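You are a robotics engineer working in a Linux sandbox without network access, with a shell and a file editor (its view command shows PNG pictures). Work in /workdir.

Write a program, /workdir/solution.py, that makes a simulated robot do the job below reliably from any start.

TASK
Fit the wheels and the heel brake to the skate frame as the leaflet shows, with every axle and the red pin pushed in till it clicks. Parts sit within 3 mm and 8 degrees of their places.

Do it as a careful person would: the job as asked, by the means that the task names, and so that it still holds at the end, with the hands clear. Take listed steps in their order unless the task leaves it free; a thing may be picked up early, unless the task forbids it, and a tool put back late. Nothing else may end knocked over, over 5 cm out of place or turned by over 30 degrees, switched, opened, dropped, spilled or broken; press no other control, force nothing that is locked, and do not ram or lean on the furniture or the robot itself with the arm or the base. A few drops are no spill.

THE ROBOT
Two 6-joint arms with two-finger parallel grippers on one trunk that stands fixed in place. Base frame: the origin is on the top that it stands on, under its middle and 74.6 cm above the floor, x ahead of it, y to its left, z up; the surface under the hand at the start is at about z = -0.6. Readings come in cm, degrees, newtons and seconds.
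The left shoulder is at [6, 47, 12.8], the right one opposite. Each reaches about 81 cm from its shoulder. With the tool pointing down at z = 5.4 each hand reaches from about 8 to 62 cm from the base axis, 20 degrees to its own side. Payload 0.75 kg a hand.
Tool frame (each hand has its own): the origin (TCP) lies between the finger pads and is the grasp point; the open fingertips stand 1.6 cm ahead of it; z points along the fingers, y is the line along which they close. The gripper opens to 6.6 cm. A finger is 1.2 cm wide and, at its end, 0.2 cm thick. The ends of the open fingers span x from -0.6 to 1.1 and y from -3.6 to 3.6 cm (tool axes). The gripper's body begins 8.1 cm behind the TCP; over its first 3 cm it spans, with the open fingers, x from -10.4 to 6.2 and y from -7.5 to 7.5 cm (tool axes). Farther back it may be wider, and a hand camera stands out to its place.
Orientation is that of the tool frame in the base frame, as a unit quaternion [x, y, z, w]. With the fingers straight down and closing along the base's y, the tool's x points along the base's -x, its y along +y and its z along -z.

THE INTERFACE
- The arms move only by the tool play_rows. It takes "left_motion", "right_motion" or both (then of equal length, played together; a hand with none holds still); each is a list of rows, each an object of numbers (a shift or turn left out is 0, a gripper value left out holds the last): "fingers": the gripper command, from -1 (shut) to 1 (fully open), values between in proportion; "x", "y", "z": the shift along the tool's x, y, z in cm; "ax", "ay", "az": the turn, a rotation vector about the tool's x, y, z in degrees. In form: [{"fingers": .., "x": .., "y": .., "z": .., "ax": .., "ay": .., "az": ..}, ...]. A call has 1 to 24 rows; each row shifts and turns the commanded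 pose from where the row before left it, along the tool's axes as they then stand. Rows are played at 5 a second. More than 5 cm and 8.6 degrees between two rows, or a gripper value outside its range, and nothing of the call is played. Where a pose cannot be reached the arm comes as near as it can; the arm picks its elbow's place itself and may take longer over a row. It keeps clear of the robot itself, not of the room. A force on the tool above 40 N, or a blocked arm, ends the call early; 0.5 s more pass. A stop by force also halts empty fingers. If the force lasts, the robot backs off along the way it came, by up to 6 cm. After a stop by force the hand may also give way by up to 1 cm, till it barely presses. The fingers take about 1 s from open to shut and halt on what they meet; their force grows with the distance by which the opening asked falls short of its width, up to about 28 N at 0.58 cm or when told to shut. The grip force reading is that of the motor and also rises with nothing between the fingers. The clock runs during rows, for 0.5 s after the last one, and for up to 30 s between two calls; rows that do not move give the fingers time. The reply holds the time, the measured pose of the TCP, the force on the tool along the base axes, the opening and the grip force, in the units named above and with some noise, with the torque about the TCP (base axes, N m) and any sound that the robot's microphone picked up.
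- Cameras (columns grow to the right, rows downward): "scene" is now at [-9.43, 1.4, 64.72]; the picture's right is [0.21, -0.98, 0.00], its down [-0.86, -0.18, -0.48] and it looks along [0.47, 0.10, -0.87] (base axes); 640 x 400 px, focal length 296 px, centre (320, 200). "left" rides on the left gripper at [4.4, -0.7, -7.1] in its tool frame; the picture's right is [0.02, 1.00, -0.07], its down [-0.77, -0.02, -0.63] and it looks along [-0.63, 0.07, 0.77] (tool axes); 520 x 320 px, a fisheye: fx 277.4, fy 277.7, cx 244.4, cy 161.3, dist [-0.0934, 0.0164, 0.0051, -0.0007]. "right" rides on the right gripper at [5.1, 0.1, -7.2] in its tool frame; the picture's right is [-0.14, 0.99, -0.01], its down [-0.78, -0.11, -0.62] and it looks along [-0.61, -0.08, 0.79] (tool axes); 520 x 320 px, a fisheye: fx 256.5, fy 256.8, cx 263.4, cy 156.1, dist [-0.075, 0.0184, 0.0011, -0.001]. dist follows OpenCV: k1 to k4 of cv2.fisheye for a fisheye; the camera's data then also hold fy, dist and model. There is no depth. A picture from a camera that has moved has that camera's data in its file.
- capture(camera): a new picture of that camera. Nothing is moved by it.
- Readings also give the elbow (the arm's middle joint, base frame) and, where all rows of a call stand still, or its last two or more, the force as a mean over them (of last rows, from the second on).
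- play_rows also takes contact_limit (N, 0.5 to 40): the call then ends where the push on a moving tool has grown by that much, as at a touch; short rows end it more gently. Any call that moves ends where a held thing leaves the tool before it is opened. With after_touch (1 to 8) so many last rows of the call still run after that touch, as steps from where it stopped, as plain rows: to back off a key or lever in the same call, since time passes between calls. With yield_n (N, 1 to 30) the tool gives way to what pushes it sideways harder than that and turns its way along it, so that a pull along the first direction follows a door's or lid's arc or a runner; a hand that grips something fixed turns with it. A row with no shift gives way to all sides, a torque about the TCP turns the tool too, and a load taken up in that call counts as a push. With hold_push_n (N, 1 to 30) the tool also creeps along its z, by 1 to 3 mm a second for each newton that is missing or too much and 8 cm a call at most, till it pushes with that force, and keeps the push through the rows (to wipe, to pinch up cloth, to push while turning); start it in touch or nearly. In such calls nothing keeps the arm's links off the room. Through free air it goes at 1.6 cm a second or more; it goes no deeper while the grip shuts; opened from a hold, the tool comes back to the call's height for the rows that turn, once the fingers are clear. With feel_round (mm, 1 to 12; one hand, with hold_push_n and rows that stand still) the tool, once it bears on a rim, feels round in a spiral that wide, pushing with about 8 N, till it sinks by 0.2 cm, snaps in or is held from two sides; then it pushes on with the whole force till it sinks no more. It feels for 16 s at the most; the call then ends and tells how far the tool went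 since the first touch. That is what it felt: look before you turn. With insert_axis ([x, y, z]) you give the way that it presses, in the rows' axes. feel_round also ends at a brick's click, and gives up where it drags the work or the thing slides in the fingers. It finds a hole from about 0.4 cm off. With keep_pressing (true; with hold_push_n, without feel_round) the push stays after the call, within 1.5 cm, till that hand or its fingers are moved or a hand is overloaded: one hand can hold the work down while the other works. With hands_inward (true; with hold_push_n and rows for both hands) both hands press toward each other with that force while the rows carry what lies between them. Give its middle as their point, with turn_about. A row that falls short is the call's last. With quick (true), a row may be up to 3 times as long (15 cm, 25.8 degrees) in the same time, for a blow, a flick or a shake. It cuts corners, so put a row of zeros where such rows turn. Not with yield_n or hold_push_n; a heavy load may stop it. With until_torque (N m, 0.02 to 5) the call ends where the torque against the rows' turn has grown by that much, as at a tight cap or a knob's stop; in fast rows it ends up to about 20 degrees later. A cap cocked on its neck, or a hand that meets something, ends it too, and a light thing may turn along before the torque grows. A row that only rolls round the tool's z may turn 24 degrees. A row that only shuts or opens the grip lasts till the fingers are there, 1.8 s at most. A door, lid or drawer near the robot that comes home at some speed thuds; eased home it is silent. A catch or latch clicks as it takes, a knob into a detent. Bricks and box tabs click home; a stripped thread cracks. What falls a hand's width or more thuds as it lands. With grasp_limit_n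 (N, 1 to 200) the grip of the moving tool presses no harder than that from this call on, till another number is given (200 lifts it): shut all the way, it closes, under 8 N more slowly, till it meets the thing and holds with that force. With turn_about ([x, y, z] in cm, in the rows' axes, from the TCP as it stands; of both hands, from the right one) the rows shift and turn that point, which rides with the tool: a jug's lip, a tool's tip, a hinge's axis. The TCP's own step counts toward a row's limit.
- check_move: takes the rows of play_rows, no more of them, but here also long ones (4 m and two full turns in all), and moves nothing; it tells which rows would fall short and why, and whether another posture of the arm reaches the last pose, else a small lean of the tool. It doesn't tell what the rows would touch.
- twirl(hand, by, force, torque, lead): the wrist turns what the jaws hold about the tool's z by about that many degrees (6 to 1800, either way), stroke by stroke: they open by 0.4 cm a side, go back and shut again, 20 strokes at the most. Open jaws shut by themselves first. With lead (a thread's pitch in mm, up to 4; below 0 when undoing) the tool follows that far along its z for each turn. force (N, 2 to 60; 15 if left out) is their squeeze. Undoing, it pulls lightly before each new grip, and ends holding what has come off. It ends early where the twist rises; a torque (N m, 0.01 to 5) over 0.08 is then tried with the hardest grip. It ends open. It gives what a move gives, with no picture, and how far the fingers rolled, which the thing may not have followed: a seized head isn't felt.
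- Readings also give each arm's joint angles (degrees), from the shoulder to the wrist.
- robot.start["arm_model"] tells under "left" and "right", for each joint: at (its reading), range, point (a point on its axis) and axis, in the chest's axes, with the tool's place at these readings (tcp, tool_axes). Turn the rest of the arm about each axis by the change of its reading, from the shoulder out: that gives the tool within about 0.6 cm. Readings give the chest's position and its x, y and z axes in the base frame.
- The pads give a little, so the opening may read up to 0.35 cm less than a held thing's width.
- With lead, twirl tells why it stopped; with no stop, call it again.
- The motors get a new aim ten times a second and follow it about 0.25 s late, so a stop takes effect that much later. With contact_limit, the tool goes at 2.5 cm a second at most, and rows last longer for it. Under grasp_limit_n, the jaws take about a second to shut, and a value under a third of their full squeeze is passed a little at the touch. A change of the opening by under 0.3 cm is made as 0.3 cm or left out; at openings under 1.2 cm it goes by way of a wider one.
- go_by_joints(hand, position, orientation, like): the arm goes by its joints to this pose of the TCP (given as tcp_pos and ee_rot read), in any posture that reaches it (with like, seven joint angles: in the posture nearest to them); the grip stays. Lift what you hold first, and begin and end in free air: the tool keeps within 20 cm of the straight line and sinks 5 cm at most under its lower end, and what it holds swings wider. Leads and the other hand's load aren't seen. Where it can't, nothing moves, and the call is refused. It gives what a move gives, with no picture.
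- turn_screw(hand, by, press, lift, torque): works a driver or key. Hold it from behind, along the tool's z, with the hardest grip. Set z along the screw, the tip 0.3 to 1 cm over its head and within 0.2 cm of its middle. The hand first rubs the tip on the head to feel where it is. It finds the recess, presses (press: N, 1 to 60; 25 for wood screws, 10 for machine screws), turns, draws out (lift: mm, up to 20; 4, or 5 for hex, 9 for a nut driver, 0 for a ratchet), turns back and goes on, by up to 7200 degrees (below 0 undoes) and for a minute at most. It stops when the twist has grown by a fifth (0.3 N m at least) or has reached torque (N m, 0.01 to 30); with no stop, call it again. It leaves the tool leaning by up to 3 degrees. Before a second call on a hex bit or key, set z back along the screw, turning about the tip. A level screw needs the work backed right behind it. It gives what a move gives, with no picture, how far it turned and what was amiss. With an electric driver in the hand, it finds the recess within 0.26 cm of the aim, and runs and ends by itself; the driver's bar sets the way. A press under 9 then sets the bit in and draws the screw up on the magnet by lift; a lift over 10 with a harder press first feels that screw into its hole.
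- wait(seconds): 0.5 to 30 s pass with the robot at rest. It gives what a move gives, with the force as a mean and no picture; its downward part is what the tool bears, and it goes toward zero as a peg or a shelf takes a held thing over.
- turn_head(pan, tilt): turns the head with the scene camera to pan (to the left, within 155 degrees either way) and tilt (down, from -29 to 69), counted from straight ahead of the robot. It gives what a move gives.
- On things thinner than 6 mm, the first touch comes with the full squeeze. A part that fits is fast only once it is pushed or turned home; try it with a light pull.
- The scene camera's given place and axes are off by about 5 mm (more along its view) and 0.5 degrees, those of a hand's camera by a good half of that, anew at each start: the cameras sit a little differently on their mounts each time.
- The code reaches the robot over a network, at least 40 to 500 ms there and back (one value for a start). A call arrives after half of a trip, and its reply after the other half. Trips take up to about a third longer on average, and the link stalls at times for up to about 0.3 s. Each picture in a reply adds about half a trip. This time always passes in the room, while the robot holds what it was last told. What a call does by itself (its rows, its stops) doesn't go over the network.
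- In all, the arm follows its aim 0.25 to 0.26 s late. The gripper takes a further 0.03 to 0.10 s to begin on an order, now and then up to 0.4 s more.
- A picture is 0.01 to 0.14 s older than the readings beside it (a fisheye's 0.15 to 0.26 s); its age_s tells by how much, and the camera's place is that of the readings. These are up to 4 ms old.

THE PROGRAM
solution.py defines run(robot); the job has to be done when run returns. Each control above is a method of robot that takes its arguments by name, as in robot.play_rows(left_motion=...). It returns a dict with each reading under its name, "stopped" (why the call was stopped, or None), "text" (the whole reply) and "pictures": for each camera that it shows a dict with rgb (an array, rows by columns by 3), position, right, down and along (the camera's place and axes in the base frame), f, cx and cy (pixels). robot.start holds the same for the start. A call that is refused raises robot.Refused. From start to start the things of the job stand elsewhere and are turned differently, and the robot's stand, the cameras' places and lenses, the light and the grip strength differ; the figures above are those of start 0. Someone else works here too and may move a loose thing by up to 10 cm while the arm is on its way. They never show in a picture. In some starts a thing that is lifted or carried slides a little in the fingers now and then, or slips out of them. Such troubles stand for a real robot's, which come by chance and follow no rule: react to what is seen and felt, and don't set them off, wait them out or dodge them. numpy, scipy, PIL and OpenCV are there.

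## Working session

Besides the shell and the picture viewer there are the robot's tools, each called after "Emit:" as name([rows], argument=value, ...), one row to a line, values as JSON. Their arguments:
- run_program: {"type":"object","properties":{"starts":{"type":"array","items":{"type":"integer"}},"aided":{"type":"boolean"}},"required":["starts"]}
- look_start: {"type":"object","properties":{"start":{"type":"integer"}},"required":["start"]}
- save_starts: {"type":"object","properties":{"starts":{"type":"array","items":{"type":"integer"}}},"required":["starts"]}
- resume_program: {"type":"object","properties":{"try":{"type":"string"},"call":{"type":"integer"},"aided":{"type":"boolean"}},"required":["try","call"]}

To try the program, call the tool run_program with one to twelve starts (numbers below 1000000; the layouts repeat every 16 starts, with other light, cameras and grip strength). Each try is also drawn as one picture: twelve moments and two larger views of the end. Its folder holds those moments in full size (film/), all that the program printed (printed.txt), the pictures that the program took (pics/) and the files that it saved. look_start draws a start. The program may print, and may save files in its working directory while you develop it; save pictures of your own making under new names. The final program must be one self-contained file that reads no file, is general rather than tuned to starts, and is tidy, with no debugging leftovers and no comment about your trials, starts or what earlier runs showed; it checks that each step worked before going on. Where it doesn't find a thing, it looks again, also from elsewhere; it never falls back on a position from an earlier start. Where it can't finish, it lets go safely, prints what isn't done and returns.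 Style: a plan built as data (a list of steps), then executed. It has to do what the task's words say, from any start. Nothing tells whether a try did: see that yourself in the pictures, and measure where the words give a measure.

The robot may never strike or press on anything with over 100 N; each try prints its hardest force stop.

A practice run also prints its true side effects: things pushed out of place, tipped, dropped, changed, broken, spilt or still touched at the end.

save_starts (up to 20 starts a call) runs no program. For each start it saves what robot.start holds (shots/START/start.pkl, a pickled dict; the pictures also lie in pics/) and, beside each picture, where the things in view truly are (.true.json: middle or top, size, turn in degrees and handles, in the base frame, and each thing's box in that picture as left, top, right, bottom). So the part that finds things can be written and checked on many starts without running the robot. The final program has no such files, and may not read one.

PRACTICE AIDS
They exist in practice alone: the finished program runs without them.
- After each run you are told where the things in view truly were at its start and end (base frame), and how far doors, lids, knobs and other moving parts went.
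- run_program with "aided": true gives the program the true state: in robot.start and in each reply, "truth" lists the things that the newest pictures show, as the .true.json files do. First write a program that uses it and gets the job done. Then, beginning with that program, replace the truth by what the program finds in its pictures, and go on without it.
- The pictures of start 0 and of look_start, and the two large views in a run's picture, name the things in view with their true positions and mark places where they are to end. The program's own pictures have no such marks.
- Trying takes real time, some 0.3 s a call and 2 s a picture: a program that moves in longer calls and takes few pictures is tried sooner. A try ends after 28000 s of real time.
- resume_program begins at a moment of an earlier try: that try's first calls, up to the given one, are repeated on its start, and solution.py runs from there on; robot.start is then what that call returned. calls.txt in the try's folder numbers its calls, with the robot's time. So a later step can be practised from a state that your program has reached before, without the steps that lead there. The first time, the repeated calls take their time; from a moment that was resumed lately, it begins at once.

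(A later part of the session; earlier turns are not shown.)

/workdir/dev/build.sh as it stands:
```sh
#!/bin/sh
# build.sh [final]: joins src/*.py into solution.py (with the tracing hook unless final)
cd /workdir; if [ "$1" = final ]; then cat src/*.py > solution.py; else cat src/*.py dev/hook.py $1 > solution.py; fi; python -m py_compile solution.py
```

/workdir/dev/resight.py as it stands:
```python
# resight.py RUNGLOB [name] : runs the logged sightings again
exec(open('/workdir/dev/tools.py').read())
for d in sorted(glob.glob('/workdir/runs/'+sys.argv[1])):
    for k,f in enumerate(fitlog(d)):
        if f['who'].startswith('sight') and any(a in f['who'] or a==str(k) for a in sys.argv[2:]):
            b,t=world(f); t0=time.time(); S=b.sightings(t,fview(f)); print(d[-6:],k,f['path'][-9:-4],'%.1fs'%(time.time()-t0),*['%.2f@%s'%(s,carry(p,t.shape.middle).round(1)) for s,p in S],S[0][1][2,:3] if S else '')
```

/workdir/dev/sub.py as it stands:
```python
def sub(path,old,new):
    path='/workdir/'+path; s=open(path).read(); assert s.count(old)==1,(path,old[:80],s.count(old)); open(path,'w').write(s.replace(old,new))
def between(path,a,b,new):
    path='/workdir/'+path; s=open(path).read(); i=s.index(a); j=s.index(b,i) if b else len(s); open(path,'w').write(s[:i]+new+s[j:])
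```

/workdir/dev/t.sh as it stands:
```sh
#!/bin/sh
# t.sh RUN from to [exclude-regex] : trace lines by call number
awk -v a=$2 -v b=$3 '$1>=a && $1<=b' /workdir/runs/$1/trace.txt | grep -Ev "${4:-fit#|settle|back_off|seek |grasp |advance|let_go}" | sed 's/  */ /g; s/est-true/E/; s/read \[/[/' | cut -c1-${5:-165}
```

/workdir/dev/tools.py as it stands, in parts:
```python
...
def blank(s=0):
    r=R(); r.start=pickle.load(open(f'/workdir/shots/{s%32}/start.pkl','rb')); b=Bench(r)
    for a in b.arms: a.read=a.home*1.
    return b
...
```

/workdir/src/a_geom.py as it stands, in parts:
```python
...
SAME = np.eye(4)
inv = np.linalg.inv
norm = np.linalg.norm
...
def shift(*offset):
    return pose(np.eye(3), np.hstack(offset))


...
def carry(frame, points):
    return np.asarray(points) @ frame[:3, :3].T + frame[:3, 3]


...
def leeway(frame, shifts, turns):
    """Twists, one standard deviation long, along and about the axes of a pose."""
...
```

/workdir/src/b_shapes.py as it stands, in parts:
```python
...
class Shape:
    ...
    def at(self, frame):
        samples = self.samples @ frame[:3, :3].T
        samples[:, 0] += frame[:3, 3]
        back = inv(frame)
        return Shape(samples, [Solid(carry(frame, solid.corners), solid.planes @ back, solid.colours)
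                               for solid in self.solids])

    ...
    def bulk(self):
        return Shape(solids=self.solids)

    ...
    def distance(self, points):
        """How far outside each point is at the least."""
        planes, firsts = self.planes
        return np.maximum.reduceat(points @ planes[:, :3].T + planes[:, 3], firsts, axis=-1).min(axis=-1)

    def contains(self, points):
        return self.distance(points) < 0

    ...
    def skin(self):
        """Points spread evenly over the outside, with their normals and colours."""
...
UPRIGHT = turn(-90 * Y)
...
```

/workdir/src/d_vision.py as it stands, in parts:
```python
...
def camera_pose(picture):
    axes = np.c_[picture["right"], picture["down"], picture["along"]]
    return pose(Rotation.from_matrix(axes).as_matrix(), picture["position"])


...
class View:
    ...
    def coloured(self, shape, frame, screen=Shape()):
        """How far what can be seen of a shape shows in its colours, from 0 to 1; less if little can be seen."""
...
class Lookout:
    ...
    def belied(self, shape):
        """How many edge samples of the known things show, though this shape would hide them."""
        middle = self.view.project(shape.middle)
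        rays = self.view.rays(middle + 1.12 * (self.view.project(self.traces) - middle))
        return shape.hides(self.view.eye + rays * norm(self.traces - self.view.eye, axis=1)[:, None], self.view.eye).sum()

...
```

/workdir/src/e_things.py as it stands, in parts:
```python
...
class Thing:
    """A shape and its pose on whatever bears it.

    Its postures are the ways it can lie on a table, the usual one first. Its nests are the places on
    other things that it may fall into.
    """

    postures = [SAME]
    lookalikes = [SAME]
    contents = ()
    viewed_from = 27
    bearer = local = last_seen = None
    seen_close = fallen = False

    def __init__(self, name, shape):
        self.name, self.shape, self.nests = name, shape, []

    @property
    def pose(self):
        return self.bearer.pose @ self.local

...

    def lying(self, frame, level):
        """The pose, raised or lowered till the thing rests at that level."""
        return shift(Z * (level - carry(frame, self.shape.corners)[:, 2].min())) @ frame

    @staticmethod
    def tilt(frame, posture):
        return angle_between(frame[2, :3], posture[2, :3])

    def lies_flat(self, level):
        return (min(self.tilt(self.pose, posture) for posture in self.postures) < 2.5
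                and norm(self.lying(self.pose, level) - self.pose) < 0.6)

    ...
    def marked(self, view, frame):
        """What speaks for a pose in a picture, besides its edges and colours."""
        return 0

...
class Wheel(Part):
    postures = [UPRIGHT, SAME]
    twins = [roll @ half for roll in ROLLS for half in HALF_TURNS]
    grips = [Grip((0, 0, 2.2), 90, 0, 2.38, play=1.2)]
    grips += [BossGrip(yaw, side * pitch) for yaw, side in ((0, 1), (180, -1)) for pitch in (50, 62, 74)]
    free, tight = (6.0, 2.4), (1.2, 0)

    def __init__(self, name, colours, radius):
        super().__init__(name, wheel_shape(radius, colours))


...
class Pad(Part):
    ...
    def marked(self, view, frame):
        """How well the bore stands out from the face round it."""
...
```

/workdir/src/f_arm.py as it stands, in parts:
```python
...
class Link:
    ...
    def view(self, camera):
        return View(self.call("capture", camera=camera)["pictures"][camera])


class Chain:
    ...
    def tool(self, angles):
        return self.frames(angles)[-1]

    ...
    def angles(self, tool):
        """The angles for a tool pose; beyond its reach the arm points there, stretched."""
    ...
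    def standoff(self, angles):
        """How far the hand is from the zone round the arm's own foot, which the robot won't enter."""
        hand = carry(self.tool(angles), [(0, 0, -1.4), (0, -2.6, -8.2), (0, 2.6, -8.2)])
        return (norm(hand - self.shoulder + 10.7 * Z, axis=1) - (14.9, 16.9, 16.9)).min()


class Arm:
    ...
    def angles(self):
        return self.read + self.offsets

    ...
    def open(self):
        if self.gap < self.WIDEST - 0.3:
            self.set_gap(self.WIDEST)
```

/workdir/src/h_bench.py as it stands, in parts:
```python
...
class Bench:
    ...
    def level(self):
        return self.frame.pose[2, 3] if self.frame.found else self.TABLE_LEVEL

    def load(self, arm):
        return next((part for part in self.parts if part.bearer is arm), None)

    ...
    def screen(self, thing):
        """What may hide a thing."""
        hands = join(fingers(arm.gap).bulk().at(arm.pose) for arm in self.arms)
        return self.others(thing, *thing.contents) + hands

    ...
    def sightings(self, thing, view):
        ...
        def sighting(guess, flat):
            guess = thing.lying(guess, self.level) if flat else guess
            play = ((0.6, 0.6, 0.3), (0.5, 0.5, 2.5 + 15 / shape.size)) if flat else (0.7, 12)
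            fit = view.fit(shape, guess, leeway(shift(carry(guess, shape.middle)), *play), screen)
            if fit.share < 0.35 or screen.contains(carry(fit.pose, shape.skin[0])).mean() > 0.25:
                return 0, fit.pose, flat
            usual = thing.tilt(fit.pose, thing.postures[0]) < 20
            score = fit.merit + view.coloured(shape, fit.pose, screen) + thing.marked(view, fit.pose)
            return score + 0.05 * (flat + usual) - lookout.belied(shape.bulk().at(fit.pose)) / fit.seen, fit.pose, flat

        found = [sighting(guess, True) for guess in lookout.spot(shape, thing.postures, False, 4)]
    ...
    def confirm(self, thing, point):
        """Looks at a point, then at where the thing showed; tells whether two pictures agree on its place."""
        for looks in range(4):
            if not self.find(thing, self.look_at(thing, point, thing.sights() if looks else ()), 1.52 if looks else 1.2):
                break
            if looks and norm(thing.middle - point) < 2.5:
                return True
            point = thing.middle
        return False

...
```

```bash
cd /workdir && dev/t.sh 020_start5 363 440 'fit#|settle|back_off|seek |grasp |advance|let_go|travel' | head -24; dev/t.sh 020_start12 214 300 'fit#|settle|back_off|seek |grasp |advance|let_go|travel' | head -24
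```

```text
 363 check: at -10.92 -34.55 -0.82 -9.42 -0.35 18.79 | hand 0.03 -0.00 -0.03 -0.02 0.50 -0.05 gap 1.44 E -0.14 -0.29 -0.04 yaw -0.4 tilt 90/91
 363 FORCED DROP row 12 of 19
 364 !! heard: thud
 365 set_gap: 0.00 -> 0.00 (23 N)
 365 TROUBLE forced drop
 367 slide: miss -0.75 -0.20 -0.79 force 0 [0.36, 1.41, -3.72]
 370 sightings: #216 gold axle []
 373 sightings: #218 gold axle 1.50 at 17.12 0.81 -0.21 up -0.03 0.00 1.00 E -0.29 -0.12 -0.05 yaw -16.2 tilt 84/92
 376 sightings: #219 gold axle 1.51 at 17.07 0.47 -0.22 up -0.12 -0.08 0.99 E -0.27 -0.35 -0.18 yaw -21.7 tilt 84/97
 378 sightings: #220 gold axle 1.34 1.05 at 17.08 0.55 -0.38 up -0.10 -0.06 0.99 E -0.28 -0.31 -0.31 yaw -19.7 tilt 84/96
 382 sightings: #222 gold axle 1.54 1.33 at 17.05 0.57 -0.27 up -0.02 -0.01 1.00 E -0.32 -0.27 -0.09 yaw -20.5 tilt 84/91
 385 sightings: #223 gold axle 1.36 at 17.05 0.63 -0.07 up -0.09 -0.00 1.00 E -0.33 -0.27 0.02 yaw -18.2 tilt 84/95
 387 sightings: #224 gold axle 1.36 at 17.08 0.52 0.03 up -0.09 -0.00 1.00 E -0.28 -0.36 0.12 yaw -19.1 tilt 84/95
 390 sightings: #226 gold axle 1.52 1.39 at 17.01 0.66 0.04 up -0.09 0.00 1.00 E -0.36 -0.19 0.13 yaw -20.6 tilt 84/95
 392 sightings: #227 gold axle []
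 394 sightings: #228 gold axle []
 398 sightings: #229 gold axle []
 401 sightings: #230 gold axle []
 404 sightings: #231 gold axle []
 407 sightings: #232 gold axle []
 410 sightings: #233 gold axle 1.15 at 52.41 -5.37 3.34 up 0.86 0.32 0.39 E 20.21 -16.37 -1.42 yaw -10.4 tilt 90/30
 412 sightings: #234 gold axle []
 415 sightings: #235 gold axle 1.13 at 17.27 1.28 -0.36 up -0.14 -0.02 0.99 E -0.21 0.36 -0.33 yaw -15.9 tilt 84/98
 417 sightings: #236 gold axle []
 214 check: at -21.08 -33.31 -0.78 -11.16 0.31 9.61 | hand 0.01 -0.00 0.03 -0.09 -0.17 -0.20 gap 1.46 E -0.14 -0.12 -0.18 yaw -0.7 tilt 90/91
 214 FORCED DROP row 14 of 19
 216 set_gap: 0.00 -> 0.00 (22 N)
 216 TROUBLE forced drop
 218 slide: miss -0.53 0.17 -1.17 force 0 [2.32, 11.73, -1.15]
 221 sightings: #153 gold axle 1.53 at 23.98 6.72 -0.45 up -0.06 -0.07 1.00 E 0.23 -0.01 -0.43 yaw 5.0 tilt 84/94
 223 sightings: #154 gold axle 1.58 at 23.73 7.09 -0.45 up -0.07 0.13 0.99 E 0.02 0.36 -0.44 yaw 3.5 tilt 84/94
 223 handiest: none
 223 handiest: none
 225 slide: miss -0.11 -0.28 0.03 force 0 [-0.74, -1.01, -3.89]
 227 sightings: #155 gold axle 1.64 at 24.05 6.96 -0.70 up -0.20 0.15 0.97 E 0.33 0.32 -0.86 yaw 9.3 tilt 84/102
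 229 sightings: #156 gold axle 1.52 at 23.72 7.28 -0.76 up -0.09 -0.02 1.00 E 0.06 0.61 -0.77 yaw 6.7 tilt 84/95
 229 handiest: none
 229 handiest: none
 231 slide: miss 0.07 0.12 -0.11 force 0 [-0.34, -0.38, -4.66]
 233 sightings: #157 gold axle 1.53 0.98 at 24.10 6.91 -0.63 up -0.11 -0.02 0.99 E 0.37 0.18 -0.67 yaw 5.9 tilt 84/96
 235 sightings: #158 gold axle 1.56 at 23.71 7.25 -0.64 up -0.13 -0.07 0.99 E 0.03 0.56 -0.71 yaw 5.0 tilt 84/97
 235 handiest: none
 235 handiest: none
 237 slide: miss -0.15 -0.06 -0.10 force 0 [-0.07, 0.08, -4.11]
 239 sightings: #159 gold axle 1.55 1.21 at 24.07 6.89 -0.57 up -0.12 -0.07 0.99 E 0.34 0.19 -0.62 yaw 7.0 tilt 84/97
 241 sightings: #160 gold axle 1.50 at 23.74 7.22 -0.61 up -0.11 -0.26 0.96 E 0.05 0.51 -0.66 yaw 4.9 tilt 84/96
 244 sightings: #162 gold axle []
 246 sightings: #164 gold axle []
```

```bash
cd /workdir && cat dev/zoom.py; python dev/zoom.py 4 4 90 020_start5:219 020_start5:220 020_start5:223 020_start5:224 020_start12:153 020_start12:154 020_start12:155 020_start12:156
```

```text
# zoom.py cols scale size RUN:fit#... : crops round logged fits -> /tmp/a.png
exec(open('/workdir/dev/tools.py').read())
ims=[]; L={}
for a in sys.argv[4:]:
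    if ':' in a: d,a=a.split(':'); L[d]=L.get(d) or fitlog('/workdir/runs/'+d)
    f=L[d][int(a)]; v=fview(f); sh=mk(f['shape']); n=int(sys.argv[3])
    ims.append(draw(v,[sh.at(f['pose'])],mk(f['screen']),float(sys.argv[2]),crop=(v.project(carry(f['pose'],sh.middle)),n,n),label='%s #%s %.2f'%(d[-2:],a,f['share'])))
sheet(ims,int(sys.argv[1]))
```

View /tmp/a.png

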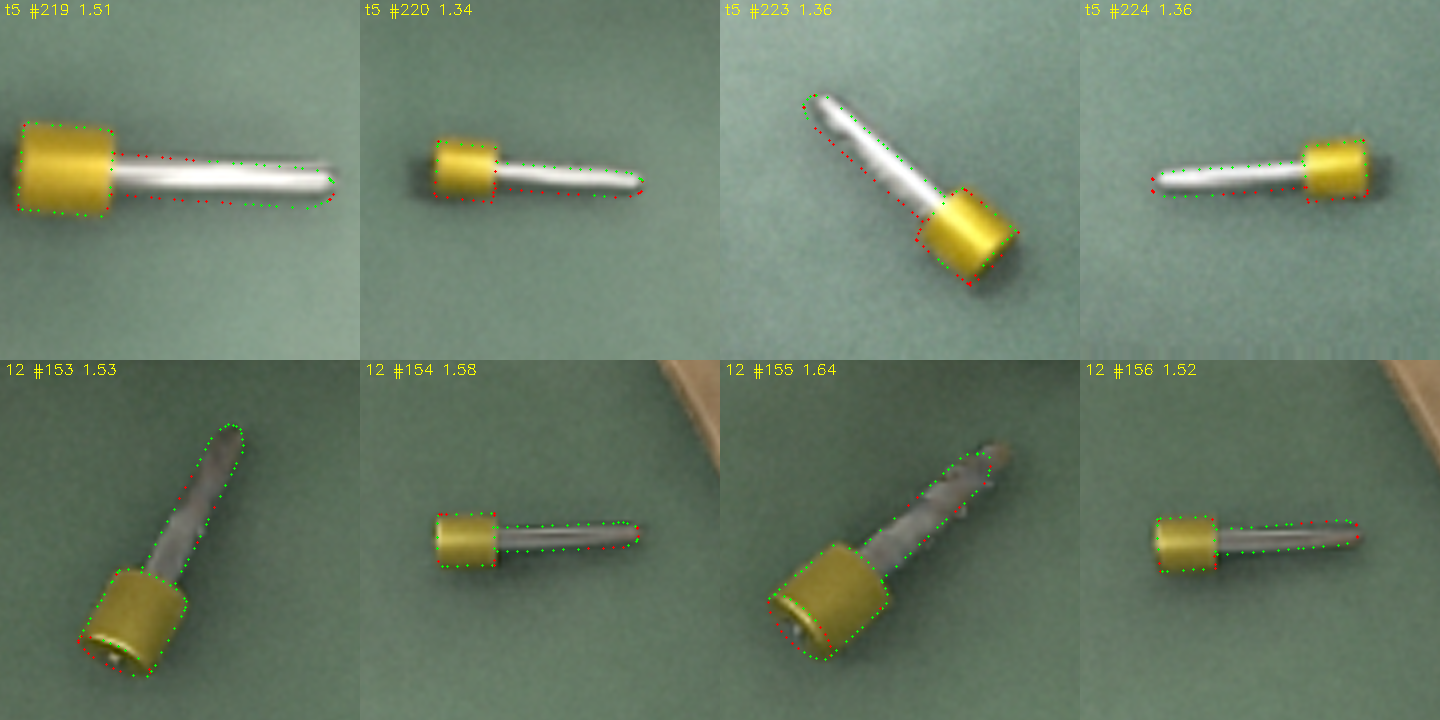

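```bash
cd /workdir && python - <<'E'
import json
for s in (0,5,12):
  for t in json.load(open(f'shots/{s}/pics/000_scene.true.json'))['things']:
    if 'axle' in t['name'] or 'pin' in t['name']: print(s,{k:v for k,v in t.items() if k!='box'})
E
grep -h "set_gap: 0.00 -> 1\.[0-9]*" runs/01[5-9]*/trace.txt runs/020*/trace.txt | awk '{print $5}' | sort | uniq -c
```

```text
0 {'name': 'gold axle', 'centre': [22.4, -7.1, 1.4], 'size': [1.6, 1.6, 5.7], 'yaw': -90.0, 'tilt': 90, 'foot_top_z': [0.6, 2.2]}
0 {'name': 'gold axle', 'centre': [22.4, -11.1, 1.4], 'size': [1.6, 1.6, 5.7], 'yaw': -90.0, 'tilt': 90, 'foot_top_z': [0.6, 2.2]}
0 {'name': 'gold axle', 'centre': [22.4, -15.1, 1.4], 'size': [1.6, 1.6, 5.7], 'yaw': -90.0, 'tilt': 90, 'foot_top_z': [0.6, 2.2]}
0 {'name': 'black axle', 'centre': [22.8, -19.1, 1.4], 'size': [1.6, 1.6, 6.4], 'yaw': -90.0, 'tilt': 90, 'foot_top_z': [0.6, 2.2]}
0 {'name': 'red pin', 'centre': [22.8, -23.1, 1.3], 'size': [1.4, 1.4, 6.4], 'yaw': -90.0, 'tilt': 90, 'foot_top_z': [0.6, 2.0]}
0 {'name': 'axle rest', 'centre': [22.2, -15.1, 0.4], 'size': [20.0, 7.0, 2.1], 'yaw': -90.0, 'tilt': 0, 'foot_top_z': [-0.6, 1.5]}
5 {'name': 'gold axle', 'centre': [14.1, -13.9, 1.1], 'size': [1.6, 1.6, 5.7], 'yaw': -76.0, 'tilt': 90, 'foot_top_z': [0.3, 1.9]}
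5 {'name': 'gold axle', 'centre': [15.1, -17.8, 1.1], 'size': [1.6, 1.6, 5.7], 'yaw': -76.0, 'tilt': 90, 'foot_top_z': [0.3, 1.9]}
5 {'name': 'gold axle', 'centre': [17.3, -25.5, 1.1], 'size': [1.6, 1.6, 5.7], 'yaw': -76.0, 'tilt': 90, 'foot_top_z': [0.3, 1.9]}
5 {'name': 'black axle', 'centre': [16.0, -21.7, 1.1], 'size': [1.6, 1.6, 6.4], 'yaw': -75.0, 'tilt': 90, 'foot_top_z': [0.3, 1.9]}
5 {'name': 'red pin', 'centre': [18.3, -29.4, 1.0], 'size': [1.4, 1.4, 6.4], 'yaw': -76.0, 'tilt': 90, 'foot_top_z': [0.3, 1.7]}
5 {'name': 'axle rest', 'centre': [15.8, -21.8, 0.2], 'size': [20.0, 7.0, 2.1], 'yaw': -76.0, 'tilt': 0, 'foot_top_z': [-0.9, 1.2]}
12 {'name': 'gold axle', 'centre': [17.4, -25.7, 1.2], 'size': [1.6, 1.6, 5.7], 'yaw': -73.0, 'tilt': 90, 'foot_top_z': [0.4, 2.0]}
12 {'name': 'gold axle', 'centre': [18.6, -29.5, 1.2], 'size': [1.6, 1.6, 5.7], 'yaw': -73.0, 'tilt': 90, 'foot_top_z': [0.4, 2.0]}
12 {'name': 'gold axle', 'centre': [19.8, -33.3, 1.2], 'size': [1.6, 1.6, 5.7], 'yaw': -73.0, 'tilt': 90, 'foot_top_z': [0.4, 2.0]}
12 {'name': 'black axle', 'centre': [21.3, -37.0, 1.2], 'size': [1.6, 1.6, 6.4], 'yaw': -73.0, 'tilt': 90, 'foot_top_z': [0.4, 2.0]}
12 {'name': 'red pin', 'centre': [22.5, -40.9, 1.1], 'size': [1.4, 1.4, 6.4], 'yaw': -73.0, 'tilt': 90, 'foot_top_z': [0.4, 1.8]}
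12 {'name': 'axle rest', 'centre': [19.6, -33.4, 0.3], 'size': [20.0, 7.0, 2.1], 'yaw': -73.0, 'tilt': 0, 'foot_top_z': [-0.8, 1.3]}
      1 1.10
      2 1.12
      1 1.13
      1 1.24
      3 1.26
      1 1.27
     14 1.44
      1 1.45
     11 1.46
      1 1.47
```

```bash
cd /workdir && cat > /tmp/e.py <<'E'
exec(open('/workdir/dev/sub.py').read())
sub('src/h_bench.py','''            play = ((0.6, 0.6, 0.3), (0.5, 0.5, 2.5 + 15 / shape.size)) if flat else (0.7, 12)
            fit = view.fit(shape, guess, leeway(shift(carry(guess, shape.middle)), *play), screen)
            if fit.share < 0.35 or screen.contains(carry(fit.pose, shape.skin[0])).mean() > 0.25:
                return 0, fit.pose, flat
            usual = thing.tilt(fit.pose, thing.postures[0]) < 20
            score = fit.merit + view.coloured(shape, fit.pose, screen) + thing.marked(view, fit.pose)
            return score + 0.05 * (flat + usual) - lookout.belied(shape.bulk().at(fit.pose)) / fit.seen, fit.pose, flat
''','''            play = ((0.6, 0.6, 0.1 if view.arm else 0.3), (0.5, 0.5, 2.5 + 15 / shape.size)) if flat else (0.7, 12)
            fit = view.fit(shape, guess, leeway(shift(carry(guess, shape.middle)), *play), screen)
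            gaps = screen.distance(carry(fit.pose, shape.skin[0]))
            if fit.share < 0.35 or (gaps < 0).mean() > 0.25:
                return 0, fit.pose, flat
            height = 0 if flat else thing.height(fit.pose, self.level)
            likely = 0.05 * flat + 0.05 * (thing.tilt(fit.pose, thing.postures[0]) < 20)
            likely -= 0.3 * abs(np.clip(min(height, max(gaps.min(), 0)), -0.8, 0.8))
            score = fit.merit + view.coloured(shape, fit.pose, screen) + thing.marked(view, fit.pose)
            sight = carry(fit.pose, shape.middle) - view.eye
            frame = shift(-min(height, 0) * sight / sight[2]) @ fit.pose
            return score + likely - lookout.belied(shape.bulk().at(frame)) / fit.seen, frame, flat
''')
sub('src/h_bench.py','1.52 if looks else 1.2','thing.proof if looks else 1.15')
sub('src/e_things.py','''    def lying(self, frame, level):
        """The pose, raised or lowered till the thing rests at that level."""
        return shift(Z * (level - carry(frame, self.shape.corners)[:, 2].min())) @ frame
''','''    def height(self, frame, level):
        return carry(frame, self.shape.corners)[:, 2].min() - level

    def lying(self, frame, level):
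        """The pose, raised or lowered till the thing rests at that level."""
        return shift(-self.height(frame, level) * Z) @ frame
''')
sub('src/e_things.py','''                and norm(self.lying(self.pose, level) - self.pose) < 0.6)''','''                and abs(self.height(self.pose, level)) < 0.6)''')
sub('src/e_things.py','''    viewed_from = 27
''','''    viewed_from = 27
    proof = 1.3
''')
sub('src/e_things.py','''    postures = [UPRIGHT, SAME]
''','''    postures = [UPRIGHT, SAME]
    proof = 1.55
''')
sub('src/e_things.py','''other things that it may fall into.
''','''other things that it may fall into. Its proof is the score from which a close sighting of it is believed.
''')
E
python /tmp/e.py; python dev/resight.py 020_start5 218 219 220 222 223 224 226 233 235 & python dev/resight.py 020_start12 153 154 155 156 157 158 159 160; wait
```

```text
tart12 153 right 1.5s 1.57@[25.1  6.5 -0.1] [-0.09 -0.    1.  ]
tart12 154 right 2.0s 1.47@[25.   6.5  0.1] [-0.09  0.    1.  ]
tart12 155 right 1.9s 1.60@[25.1  6.4 -0.1] [-0.09 -0.    1.  ]
tart12 156 right 2.0s 1.51@[25.   6.7  0. ] [-0.09  0.    1.  ]
tart12 157 right 2.3s 1.54@[25.1  6.4 -0.1] [-0.09 -0.    1.  ]
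tart12 158 right 2.3s 1.50@[25.   6.6  0.1] [-0.09  0.    1.  ]
tart12 159 right 2.7s 1.49@[25.1  6.5 -0.1] 0.95@[31.4  1.1 11.1] [-0.09  0.    1.  ]
tart12 160 right 1.9s 1.44@[25.   6.6  0. ] [-0.09  0.    1.  ]
start5 218 scene 1.7s 1.50@[15.8  1.1 -0.1] [-0.09 -0.    1.  ]
start5 219 _left 2.2s 1.51@[15.9  0.9 -0.3] [-0.09 -0.    1.  ]
start5 220 _left 2.5s 1.37@[16.   1.2 -0.1] [-0.09  0.    1.  ]
start5 222 scene 1.9s 1.58@[15.8  1.  -0.1] 1.09@[13.7  1.2  5.1] [-0.09 -0.    1.  ]
start5 223 right 2.7s 1.41@[15.8  1.  -0.2] [-0.09 -0.    1.  ]
start5 224 right 2.1s 1.41@[15.9  0.9 -0.1] [-0.09 -0.    1.  ]
start5 226 scene 2.3s 1.57@[15.8  1.  -0.1] 1.15@[14.4  0.8  3.7] [-0.09  0.    1.  ]
start5 233 right 1.7s 1.15@[52.2 -4.9  3.9] [0.88 0.42 0.21]
start5 235 _left 1.4s 1.13@[16.2  1.7 -0.4] [-0.09  0.    1.  ]
```

```bash
cd /workdir; dev/build.sh
```

```text
(no output)
```

Emit:
run_program(starts=[11,3,1,14], aided=true)

```text
start 11: the program ran to its end; ended at 369 s after 179 calls; force stops 7, the hardest at 54 N; side effects: sk wheel4 is still touched; picture: runs/022_start11/film.png
truly, at the start (base frame, cm): white wheel middle [27.3, 44.0, 3.2], turned 101.0 degrees; orange wheel middle [20.7, 42.6, 3.4], turned 101.0 degrees; orange wheel middle [25.6, 53.0, 3.4], turned 101.0 degrees; white wheel middle [18.9, 51.7, 3.2], turned 101.0 degrees; brake holder middle [37.8, -21.2, 0.9], turned -113.0 degrees; brake pad middle [61.2, -12.5, 0.9], turned -109.0 degrees; gold axle middle [16.3, -3.0, 1.0], turned -47.0 degrees; gold axle middle [19.0, -5.9, 1.0], turned -47.0 degrees; gold axle middle [21.7, -8.8, 1.0], turned -47.0 degrees; black axle middle [24.7, -11.5, 1.0], turned -47.0 degrees; red pin middle [27.5,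 -14.4, 0.9], turned -47.0 degrees; axle rest middle [21.6, -9.0, 0.1], turned -47.0 degrees; skate leaflet middle [52.1, 13.0, 12.3], turned -91.0 degrees; wheel rack middle [23.1, 47.9, 0.3], turned -79.0 degrees
truly, at the end (base frame, cm): white wheel middle [33.8, 4.2, 5.6], turned 94.0 degrees; orange wheel middle [32.6, 19.8, 5.6], turned 94.0 degrees; orange wheel middle [33.2, 12.1, 5.6], turned -86.0 degrees; white wheel middle [25.0, 50.8, 22.0], turned 109.0 degrees; brake holder middle [37.8, -21.2, 0.9], turned -113.0 degrees; brake pad middle [61.2, -12.5, 0.9], turned -109.0 degrees; gold axle middle [16.3, -3.0, 1.0], turned -47.0 degrees; gold axle middle [19.0, -5.9, 1.0], turned -47.0 degrees; gold axle middle [21.7, -8.8, 1.0], turned -47.0 degrees; black axle middle [24.7, -11.5, 1.0], turned -47.0 degrees; red pin middle [27.5, -14.4, 0.9], turned -47.0 degrees; wheel rack middle [22.6, 47.8, 0.3], turned -79.0 degrees
Done: white wheel into place 4
Done: orange wheel into place 3
Done: orange wheel into place 2
white wheel into place 1: the left arm stopped: a pose is out of its reach; trying again
white wheel into place 1: the left arm stopped: stopped in row 7 (left hand): the force on the tool passed its limit at 44 N (the readings are from after the stop); the commanded pose is now the measured one; trying again
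white wheel into place 1: the left arm stopped: stopped in row 10 (left hand): the force on the tool passed its limit at 40 N (the readings are from after the stop); the commanded pose is now the measured one; trying again
white wheel into place 1: the left arm stopped: stopped in row 5 (left hand): the force on the tool passed its limit at 44 N (the readings are from after the stop); the commanded pose is now the measured one; trying again
white wheel into place 1: the left arm stopped: stopped in row 5 (left hand): the force on the tool passed its limit at 50 N (the readings are from after the stop); the commanded pose is now the measured one; trying again
white wheel into place 1: the left arm stopped: stopped in row 8 (left hand): the force on the tool passed its limit at 42 N (the readings are from after the stop); the commanded pose is now the measured one; trying again
Stopped: the left arm stopped: stopped in row 6 (left hand): the force on the tool passed its limit at 48 N (the readings are from after the stop); the commanded pose is now the measured one. Not done: white wheel into place 1; gold axle through wheel 1; gold axle through wheel 2; gold axle through wheel 3; brake holder onto the heel; black axle through the holder and wheel 4; brake pad into the holder; red pin through the holder and the pad

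start 3: the program ran to its end; ended at 1182 s after 593 calls; force stops 0; side effects: none; picture: runs/022_start3/film.png
truly, at the start (base frame, cm): white wheel middle [26.7, 52.8, 4.2], turned 119.0 degrees; orange wheel middle [20.8, 49.4, 4.4], turned 119.0 degrees; orange wheel middle [22.3, 60.8, 4.4], turned 119.0 degrees; white wheel middle [16.3, 57.6, 4.2], turned 119.0 degrees; brake holder middle [35.8, -9.1, 1.8], turned -78.0 degrees; brake pad middle [46.9, -2.2, 1.9], turned -63.0 degrees; gold axle middle [19.8, -20.2, 2.0], turned -96.0 degrees; gold axle middle [20.6, -8.3, 2.0], turned -96.0 degrees; gold axle middle [19.8, -16.2, 2.0], turned -96.0 degrees; black axle middle [20.2, -12.2, 2.0], turned -96.0 degrees; red pin middle [19.4, -24.2, 1.9], turned -96.0 degrees; skate leaflet middle [44.1, 23.7, 13.3], turned -85.0 degrees; axle rest middle [19.6, -16.2, 1.0], turned -96.0 degrees; wheel rack middle [21.5, 55.2, 1.3], turned -61.0 degrees
truly, at the end (base frame, cm): white wheel middle [30.2, 9.8, 6.6], turned 102.0 degrees; orange wheel middle [27.0, 25.1, 6.6], turned 102.0 degrees; orange wheel middle [28.6, 17.4, 6.6], turned -78.0 degrees; white wheel middle [25.4, 32.8, 6.6], turned -78.0 degrees; brake holder middle [31.0, 6.1, 6.4], turned -78.0 degrees; brake pad middle [47.6, -2.2, 1.9], turned -63.0 degrees; gold axle middle [27.9, 17.3, 6.6], turned -78.0 degrees; gold axle middle [24.7, 32.6, 6.6], turned -78.0 degrees; gold axle middle [26.3, 25.0, 6.6], turned -78.0 degrees; black axle middle [29.5, 9.7, 6.6], turned -78.0 degrees; red pin middle [19.4, -24.4, 1.9], turned -96.0 degrees; wheel rack middle [21.2, 55.0, 1.3], turned -62.0 degrees; skate leaflet middle [44.1, 23.7, 13.3], turned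 -85.0 degrees; axle rest middle [19.6, -16.4, 1.0], turned -96.0 degrees
Done: white wheel into place 4
Done: orange wheel into place 3
Done: orange wheel into place 2
Done: white wheel into place 1
Done: gold axle through wheel 1
Done: gold axle through wheel 2
Done: gold axle through wheel 3
Done: brake holder onto the heel
Done: black axle through the holder and wheel 4
brake pad into the holder: the brake pad doesn't go in; trying again
brake pad into the holder: the brake pad doesn't go in; trying again
brake pad into the holder: the brake pad doesn't go in; trying again
brake pad into the holder: the brake pad doesn't go in; trying again
brake pad into the holder: the brake pad doesn't go in; trying again
brake pad into the holder: the brake pad doesn't go in; trying again
Stopped: the brake pad doesn't go in. Not done: brake pad into the holder; red pin through the holder and the pad

start 1: the program ran to its end; ended at 1063 s after 528 calls; force stops 0; side effects: none; picture: runs/022_start1/film.png
truly, at the start (base frame, cm): white wheel middle [34.8, 31.4, 3.3], turned 58.0 degrees; orange wheel middle [29.0, 35.0, 3.6], turned 58.0 degrees; orange wheel middle [39.7, 39.2, 3.6], turned -122.0 degrees; white wheel middle [33.9, 42.8, 3.3], turned 58.0 degrees; brake holder middle [36.0, -21.9, 1.0], turned -100.0 degrees; brake pad middle [47.1, -17.1, 1.1], turned -69.0 degrees; gold axle middle [24.4, -21.0, 1.2], turned -118.0 degrees; gold axle middle [22.5, -24.6, 1.2], turned -118.0 degrees; gold axle middle [20.6, -28.1, 1.2], turned -118.0 degrees; black axle middle [19.0, -31.8, 1.2], turned -118.0 degrees; red pin middle [17.2, -35.3, 1.1], turned -118.0 degrees; skate leaflet middle [60.2, 7.9, 12.4], turned -81.0 degrees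; axle rest middle [20.4, -28.0, 0.2], turned -118.0 degrees; wheel rack middle [34.4, 37.1, 0.5], turned -122.0 degrees
truly, at the end (base frame, cm): white wheel middle [37.7, 19.8, 5.8], turned -99.0 degrees; orange wheel middle [36.5, 12.0, 5.8], turned -98.0 degrees; orange wheel middle [35.4, 4.3, 5.8], turned 81.0 degrees; white wheel middle [34.2, -3.4, 5.8], turned -98.0 degrees; brake holder middle [33.6, -7.2, 5.6], turned -98.0 degrees; brake pad middle [33.2, -9.9, 7.3], turned -98.0 degrees; gold axle middle [37.0, 19.8, 5.8], turned -99.0 degrees; gold axle middle [35.8, 12.1, 5.8], turned -99.0 degrees; gold axle middle [34.6, 4.4, 5.8], turned -99.0 degrees; black axle middle [33.4, -3.3, 5.8], turned -99.0 degrees; red pin middle [32.5, -9.8, 6.4], turned -98.0 degrees; wheel rack middle [34.0, 37.3, 0.5], turned -122.0 degrees; axle rest middle [20.1, -28.6, 0.2], turned -119.0 degrees
Done: white wheel into place 4
Done: orange wheel into place 3
Done: orange wheel into place 2
Done: white wheel into place 1
Done: gold axle through wheel 1
Done: gold axle through wheel 2
Done: gold axle through wheel 3
Done: brake holder onto the heel
Done: black axle through the holder and wheel 4
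Done: brake pad into the holder
Done: red pin through the holder and the pad

start 14: the program ran to its end; ended at 1014 s after 518 calls; force stops 0; side effects: none; picture: runs/022_start14/film.png
truly, at the start (base frame, cm): white wheel middle [42.4, 39.9, 4.1], turned 120.0 degrees; orange wheel middle [36.5, 36.4, 4.3], turned 120.0 degrees; orange wheel middle [37.7, 47.9, 4.3], turned -59.0 degrees; white wheel middle [31.9, 44.4, 4.1], turned 120.0 degrees; brake holder middle [32.5, -15.5, 1.8], turned -105.0 degrees; brake pad middle [25.8, -26.9, 1.8], turned -134.0 degrees; gold axle middle [10.2, -14.4, 1.9], turned -112.0 degrees; gold axle middle [8.7, -18.1, 1.9], turned -112.0 degrees; gold axle middle [7.2, -21.9, 1.9], turned -112.0 degrees; black axle middle [6.0, -25.7, 1.9], turned -112.0 degrees; red pin middle [4.5, -29.4, 1.8], turned -112.0 degrees; skate leaflet middle [57.3, -10.5, 13.2], turned -88.0 degrees; wheel rack middle [37.1, 42.2, 1.2], turned -60.0 degrees; axle rest middle [7.0, -21.8, 1.0], turned -112.0 degrees
truly, at the end (base frame, cm): white wheel middle [27.1, -3.1, 6.5], turned 80.0 degrees; orange wheel middle [28.4, 4.5, 6.5], turned 80.0 degrees; orange wheel middle [29.7, 12.2, 6.5], turned -100.0 degrees; white wheel middle [31.1, 19.9, 6.5], turned 80.0 degrees; brake holder middle [26.4, -7.0, 6.4], turned -99.0 degrees; brake pad middle [26.0, -9.7, 8.0], turned -99.0 degrees; gold axle middle [30.3, 20.0, 6.5], turned -100.0 degrees; gold axle middle [29.0, 12.3, 6.5], turned -100.0 degrees; gold axle middle [27.7, 4.7, 6.5], turned -100.0 degrees; black axle middle [26.3, -3.0, 6.5], turned -100.0 degrees; red pin middle [25.3, -9.5, 7.2], turned -99.0 degrees; wheel rack middle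 [37.0, 42.1, 1.2], turned -60.0 degrees; axle rest middle [6.9, -21.9, 1.0], turned -112.0 degrees
Done: white wheel into place 4
Done: orange wheel into place 3
Done: orange wheel into place 2
Done: white wheel into place 1
Done: gold axle through wheel 1
Done: gold axle through wheel 2
Done: gold axle through wheel 3
Done: brake holder onto the heel
Done: black axle through the holder and wheel 4
Done: brake pad into the holder
Done: red pin through the holder and the pad
```

```bash
cd /workdir && dev/t.sh 022_start11 100 150 | head -60; ls runs/022_start11/pics | tail -5
```

```text
 100 check: at -0.02 -0.16 1.50 -0.76 -0.34 -0.04 | hand 0.00 -0.00 0.05 -0.43 0.11 -0.21 gap 2.35 E -0.30 -0.01 -0.02 yaw 0.3 tilt 90/89
 101 slide: miss -0.02 -0.00 0.18 force 1 [-2.44, 1.56, 0.07]
 102 check: at -0.03 -0.05 1.38 -0.49 -0.14 0.06 | hand 0.00 -0.00 0.05 -0.47 0.10 -0.23 gap 2.35 E -0.32 -0.01 -0.05 yaw 0.3 tilt 90/90
 103 slide: miss 0.02 -0.03 0.33 force 0 [0.2, 0.31, 1.92]
 104 check: at 0.04 -0.07 0.34 -0.58 -0.31 -0.08 | hand 0.00 -0.01 0.03 -0.47 0.09 -0.12 gap 2.35 E -0.35 -0.01 0.00 yaw 0.2 tilt 90/89
 105 slide: miss 0.02 0.02 0.09 force 1 [0.44, -0.51, 2.11]
 106 check: at 0.02 -0.04 0.11 -0.54 -0.35 -0.17 | hand 0.00 -0.01 0.02 -0.46 0.09 -0.02 gap 2.35 E -0.37 0.01 0.08 yaw 0.1 tilt 90/89
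 108 slide: miss -0.06 0.15 -0.17 force 0 [0.38, -0.63, -3.42]
 110 inspect: at -0.01 -0.01 -0.05 -0.13 0.04 -0.27 E -0.30 0.04 0.02 yaw 0.0 tilt 90/90
 110 carry_out ======== white wheel into place 1 t=227 cpu=27
 110 handiest: left [18.3 51.7 3.2] tilt pick 30 place 0 width 2.4 to [31.7 27.6 5.6] up [ 0. -0. 1.]
 113 travel: left q [ 61 -11 127 -20 88 -35] at [18.7 55.5 12.5]
 114 locate: white wheel 18.12 51.77 3.11 E -0.38 0.10 -0.09 yaw 0.2 tilt 90/89
 115 !! left hand out of reach, approached as far as the arm can: row 5 (row 5: the arm would meet the robot's body; short by 0.3 cm and 0.0 degrees)
 115 TROUBLE the left arm stopped: a pose is out of its reach
 117 slide: miss -0.22 -0.10 -0.12 force 0 [1.21, -0.53, -3.57]
 117 handiest: none
 117 handiest: left [18.1 51.8 3.1] tilt pick 51 place 50 width 1.2 to [19.8 42.7 3.3] up [ 0. -0. 1.]
 119 travel: left q [ 14 24 106 4 100 2] at [25.1 53. 8.6]
 120 locate: white wheel 18.13 51.74 3.17 E -0.36 0.07 -0.03 yaw 0.1 tilt 90/90
 123 locate: white wheel 18.12 51.72 3.15 E -0.38 0.05 -0.05 yaw 0.2 tilt 90/90
 126 locate: white wheel 18.08 51.72 3.14 E -0.41 0.05 -0.06 yaw 0.2 tilt 90/90
 127 slide: miss -0.05 0.01 0.00 force 0 [4.8, 2.09, -2.94]
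 128 slide: miss 0.02 -0.01 0.01 force 0 [3.13, 1.15, -2.15]
 129 slide: miss 0.08 0.02 -0.02 force 0 [6.14, 0.74, -2.82]
 130 slide: miss 0.13 -0.00 0.07 force 0 [6.97, 1.59, -2.31]
 131 slide: miss 0.40 0.04 -0.04 force 0 [9.97, 2.04, -0.55]
 132 set_gap: 0.00 -> 1.12 (27 N)
 133 slide: miss -0.07 -0.03 -0.02 force 0 [0.03, 1.13, -5.31]
 134 check: at -12.23 25.00 1.48 18.99 3.21 -172.86 | hand 0.16 -0.00 -0.40 -0.06 -12.80 -0.22 gap 1.12 E -0.45 0.05 -0.08 yaw -1.7 tilt 77/103
 134 set_down []
 135 travel: left q [ -1 30 111 -10 102 -8] at [22.7 43.3 7.1]
 136 check: at -10.89 16.04 1.62 5.12 1.87 -174.42 | hand 0.20 -0.01 -0.44 -0.35 -16.97 -0.17 gap 1.12 E -0.45 0.02 -0.12 yaw -1.2 tilt 86/94
 138 !! stopped in row 7 (left hand): the force on the tool passed its limit at 44 N (the readings are from after the stop); the commanded pose is now the measured o
 138 TROUBLE the left arm stopped: stopped in row 7 (left hand): the force on the tool passed its limit at 44 N (the readings are from after the stop); the command
 141 travel: left q [-78 7 136 81 68 40] at [28.9 27.7 11.4]
 142 check: at 0.31 0.35 6.15 -0.27 2.72 1.36 | hand 0.22 -0.01 -0.44 -0.36 -20.46 -0.08 gap 1.12 E -0.34 0.08 0.10 yaw -0.4 tilt 87/92
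 144 check: at 0.06 0.07 2.47 0.16 0.51 0.36 | hand 0.23 -0.01 -0.44 -0.34 -20.84 -0.08 gap 1.12 E -0.36 -0.01 0.15 yaw -0.4 tilt 89/90
 146 slide: miss 0.20 -0.13 1.00 force 0 [-5.54, 6.62, 19.3]
 147 check: at 0.20 -0.12 2.13 -0.74 5.86 -0.20 | hand 0.31 -0.01 -0.48 -0.53 -28.70 -0.18 gap 1.12 E -0.31 0.01 0.23 yaw -1.0 tilt 84/96
 148 !! stopped in row 10 (left hand): the force on the tool passed its limit at 40 N (the readings are from after the stop); the commanded pose is now the measured 
 148 TROUBLE the left arm stopped: stopped in row 10 (left hand): the force on the tool passed its limit at 40 N (the readings are from after the stop); the comman
 149 travel: left q [-82 16 139 89 78 26] at [28.6 27.3 11.2]
 150 check: at -0.09 -0.08 5.95 -0.52 -0.17 -0.36 | hand 0.30 -0.01 -0.48 -0.55 -28.16 -0.18 gap 1.12 E -0.32 0.04 0.14 yaw -0.2 tilt 91/90
204_left.png
206_left.json
206_left.png
213_left.json
213_left.png
```

```bash
cd /workdir && grep -n "====" runs/022_start3/trace.txt | tail -2; n=$(grep "==== brake pad" runs/022_start3/trace.txt | awk '{print $1}'); dev/t.sh 022_start3 $n $((n+45)) | head -60
```

```text
577: 347  carry_out ======== black axle through the holder and wheel 4 t=640 cpu=57
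657: 403  carry_out ======== brake pad into the holder t=732 cpu=61
 403 inspect: at 0.02 -0.03 0.01 0.01 0.42 -0.12 E 0.56 -0.12 -0.26 yaw -0.5 tilt 90/90
 403 carry_out ======== brake pad into the holder t=732 cpu=61
 405 travel: left q [ 13 -19 102 -1 96 1] at [25.9 51.1 25.3]
 406 travel: right q [48 32 85 -2 34 2] at [41.7 -8.1 8.2]
 407 sightings: #262 brake pad 2.08 at 47.57 -2.28 -0.26 up -0.00 -0.00 1.00 E 0.64 -0.21 -0.26 yaw -0.8 tilt 90/90
 408 travel: right q [ 56 26 72 -11 60 26] at [37.3 -7.1 18.3]
 409 sightings: #263 brake pad 2.08 at 47.36 -2.27 -0.17 up -0.00 -0.00 1.00 E 0.43 -0.16 -0.17 yaw -0.6 tilt 90/90
 409 handiest: right [47.4 -2.3 -0.2] tilt pick 30 place 30 width 3.6 to [32. 3.5 5.8] up [0. 0. 1.]
 412 travel: right q [ 52 41 65 -17 48 -145] at [45. -4. 10.2]
 413 locate: brake pad 47.48 -2.34 -0.29 E 0.53 -0.26 -0.29 yaw -0.3 tilt 90/90
 416 locate: brake pad 47.43 -2.39 -0.36 E 0.47 -0.30 -0.36 yaw -0.4 tilt 90/90
 418 locate: brake pad 47.47 -2.41 -0.33 E 0.51 -0.33 -0.33 yaw -0.2 tilt 90/90
 419 set_gap: 0.00 -> 3.36 (32 N)
 420 slide: miss -0.12 -0.12 -0.80 force 0 [0.1, 0.3, -4.55]
 421 check: at 13.16 -9.41 -3.06 -2.56 11.30 14.43 | hand -0.23 -0.01 0.05 -0.68 -10.50 -0.17 gap 3.36 E 0.19 -0.36 -0.48 yaw -0.9 tilt 89/101
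 425 travel: right q [ 76 40 64 -41 61 -100] at [30.4 3.5 13.4]
 426 check: at -0.48 0.37 3.84 -0.08 -0.76 0.57 | hand -0.19 -0.01 -0.04 -0.66 -9.86 -0.20 gap 3.36 E 0.34 -0.10 -0.44 yaw -0.8 tilt 101/89
 430 check: at -0.04 -0.12 2.31 -0.32 0.55 -0.10 | hand -0.18 -0.01 -0.04 -0.65 -10.06 -0.25 gap 3.36 E 0.35 -0.07 -0.46 yaw -0.4 tilt 100/90
 432 slide: miss 0.09 -0.08 0.31 force 0 [-0.7, 3.8, 5.9]
 433 check: at 0.00 -0.06 1.87 -0.28 0.22 -0.36 | hand -0.18 -0.01 -0.07 -0.59 -11.11 -0.31 gap 3.36 E 0.28 -0.07 -0.42 yaw -0.3 tilt 101/90
 434 slide: miss -0.10 -0.03 0.32 force 2 [-0.91, 4.41, 7.54]
 435 check: at -0.03 -0.06 1.87 -0.24 -0.70 -0.39 | hand -0.17 -0.02 -0.07 -0.66 -11.33 -0.17 gap 3.36 E 0.26 -0.08 -0.42 yaw -0.0 tilt 102/89
 435 feel_round [0.12]
 438 slide: miss -0.06 0.05 0.35 force 0 [-1.59, 4.74, 8.66]
 439 check: at 0.12 0.03 1.91 -0.27 -2.39 0.13 | hand -0.16 -0.02 -0.09 -0.68 -10.05 -0.12 gap 3.36 E 0.34 -0.09 -0.39 yaw -0.3 tilt 102/88
 439 feel_round [0.22]
 442 slide: miss 0.01 -0.01 0.43 force 0 [-1.45, 0.95, 6.44]
 443 check: at 0.09 -0.01 1.94 -0.06 -0.82 0.09 | hand -0.16 -0.01 -0.08 -0.66 -10.01 -0.14 gap 3.36 E 0.38 -0.05 -0.35 yaw -0.3 tilt 101/89
 443 feel_round [0.32]
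 446 slide: miss 0.03 0.02 0.45 force 0 [-3.01, -8.27, 1.48]
 447 check: at 0.17 0.03 1.93 0.24 -0.32 -0.03 | hand -0.16 -0.01 -0.07 -0.64 -9.97 -0.21 gap 3.36 E 0.29 -0.01 -0.33 yaw -0.7 tilt 100/90
 447 TROUBLE the brake pad doesn't go in
 448 slide: miss -0.13 -0.25 -0.67 force 0 [0.45, -0.36, -4.81]
```

```bash
cd /workdir && dev/t.sh 022_start3 419 431 'settle' | grep -v slide; sed -n 112,118p runs/022_start11/calls.txt | cut -c1-400;  dev/t.sh 020_start11 111 119 | head
```

```text
 419 set_gap: 0.00 -> 3.36 (32 N)
 421 fit#267 <genexpr> share 0.72 seen 60 mix 1.1 
 421 fit#268 <genexpr> share 0.80 seen 72 mix 1.2 
 421 check: at 13.16 -9.41 -3.06 -2.56 11.30 14.43 | hand -0.23 -0.01 0.05 -0.68 -10.50 -0.17 gap 3.36 E 0.19 -0.36 -0.48 yaw -0.9 tilt 89/101
 425 travel: right q [ 76 40 64 -41 61 -100] at [30.4 3.5 13.4]
 426 fit#269 update share 0.81 seen 235 mix 2.0 
 426 fit#270 refit share 0.86 seen 79 mix 0.9 col 0.34
 426 fit#271 <genexpr> share 0.82 seen 93 mix 1.5 
 426 fit#272 <genexpr> share 0.83 seen 95 mix 0.5 
 426 check: at -0.48 0.37 3.84 -0.08 -0.76 0.57 | hand -0.19 -0.01 -0.04 -0.66 -9.86 -0.20 gap 3.36 E 0.34 -0.10 -0.44 yaw -0.8 tilt 101/89
 430 fit#273 update share 0.82 seen 240 mix 0.9 
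 430 fit#274 refit share 0.83 seen 90 mix 1.1 col 0.34
 430 fit#275 <genexpr> share 0.78 seen 72 mix 0.3 
 430 fit#276 <genexpr> share 0.81 seen 90 mix 0.4 
 430 check: at -0.04 -0.12 2.31 -0.32 0.55 -0.10 | hand -0.18 -0.01 -0.04 -0.65 -10.06 -0.25 gap 3.36 E 0.35 -0.07 -0.46 yaw -0.4 tilt 100/90
 431 advance [1.5]
112 235.0 s play_rows
113 237.9 s play_rows
114 238.1 s capture
115 240.2 s play_rows
116 241.8 s play_rows
117 244.1 s play_rows
118 249.0 s play_rows
 111 inspect: at -0.03 -0.02 -0.05 -0.08 -0.03 -0.36 E -0.30 -0.00 0.10 yaw -0.1 tilt 90/90
 111 carry_out ======== white wheel into place 1 t=226 cpu=24
 111 handiest: left [18.5 51.7 3.2] tilt pick 30 place 1 width 2.4 to [31.7 27.6 5.7] up [ 0. -0. 1.]
 114 travel: left q [ 62 -12 128 -20 88 -34] at [17.9 55.3 12.3]
 115 locate: white wheel 18.43 51.86 3.07 E -0.36 0.19 -0.12 yaw -0.1 tilt 90/90
 117 locate: white wheel 18.43 51.82 3.10 E -0.37 0.14 -0.10 yaw -0.1 tilt 90/90
 118 !! left hand out of reach, approached as far as the arm can: row 1 (row 1: the arm would meet the robot's body; short by 0.4 cm and 0.0 degrees)
 118 TROUBLE the left arm stopped: a pose is out of its reach
```

```bash
cd /workdir && python dev/zoom.py 3 2.5 200 022_start3:266 267 268 270 271 275; cat > /tmp/p.py <<'E'
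exec(open('/workdir/dev/tools.py').read())
b=blank(11); arm=b.arms[0]
for d,ns in (('022_start11',(114,120)),('020_start11',(115,117,123,125))):
  for p in sorted(glob.glob(f'runs/{d}/pics/*left.png')):
    j=json.load(open(p[:-4]+'.json')); q=arm.chain.angles(camera_pose(j)@inv(arm.bracket)); s=arm.chain.standoff(q)
    if s<3: print(p,q,s,arm.chain.tool(q)[:3,3]-arm.chain.shoulder*[1,1,0])
E
python /tmp/p.py; grep calibrate runs/022_start11/trace.txt
```

```text
runs/022_start11/pics/112_left.png [-31.3  -14.85 137.06   8.85  63.98  44.89] 2.03832452082929 [14.68 -5.69  6.7 ]
runs/022_start11/pics/156_left.png [ 14.52  26.2  117.11   3.71  85.98   3.78] 2.6278436116637263 [15.47  5.34  3.19]
runs/022_start11/pics/165_left.png [ 14.47  18.54 117.16   3.79  93.05   3.56] 2.9230071496647287 [14.86  5.19  7.2 ]
runs/020_start11/pics/120_left.png [-31.03 -14.46 136.76   8.96  64.32  45.63] 2.098322310651062 [14.76 -5.6   6.73]
runs/020_start11/pics/146_left.png [ 60.7   -7.43 132.82 -19.36  77.94 -30.5 ] 1.8373522926089105 [12.12  8.36  8.32]
runs/020_start11/pics/155_left.png [ 60.53  -7.87 132.62 -18.69  78.05 -32.31] 1.8812130838245462 [12.    8.5   8.44]
runs/020_start11/pics/163_left.png [ 60.18  -8.19 132.83 -18.78  77.78 -31.55] 1.8628482769171608 [12.06  8.41  8.41]
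runs/020_start11/pics/172_left.png [ 61.03  -7.63 132.88 -19.01  77.63 -30.92] 1.821226542255042 [11.99  8.54  8.27]
runs/020_start11/pics/181_left.png [ 59.74  -8.62 132.74 -18.61  77.9  -31.76] 1.9308760780332346 [12.1   8.37  8.54]
runs/020_start11/pics/190_left.png [ 60.3   -8.73 132.77 -18.62  78.4  -32.38] 1.8450920599531369 [11.95  8.34  8.63]
runs/020_start11/pics/198_left.png [ 59.7   -9.5  133.34 -18.74  77.38 -31.93] 1.8150127776386693 [12.08  8.25  8.5 ]
  12  calibrate: right -0.19 0.26 -0.06 -0.38 1.11 1.04 0.03 0.13 -0.01 -0.07 -0.11 0.12 frame 32.85 15.88 -0.98
  22  calibrate: left 0.11 -0.15 0.29 -0.02 0.84 -1.24 0.23 0.05 0.91 0.21 0.34 0.07 frame 32.62 15.98 -0.97
```

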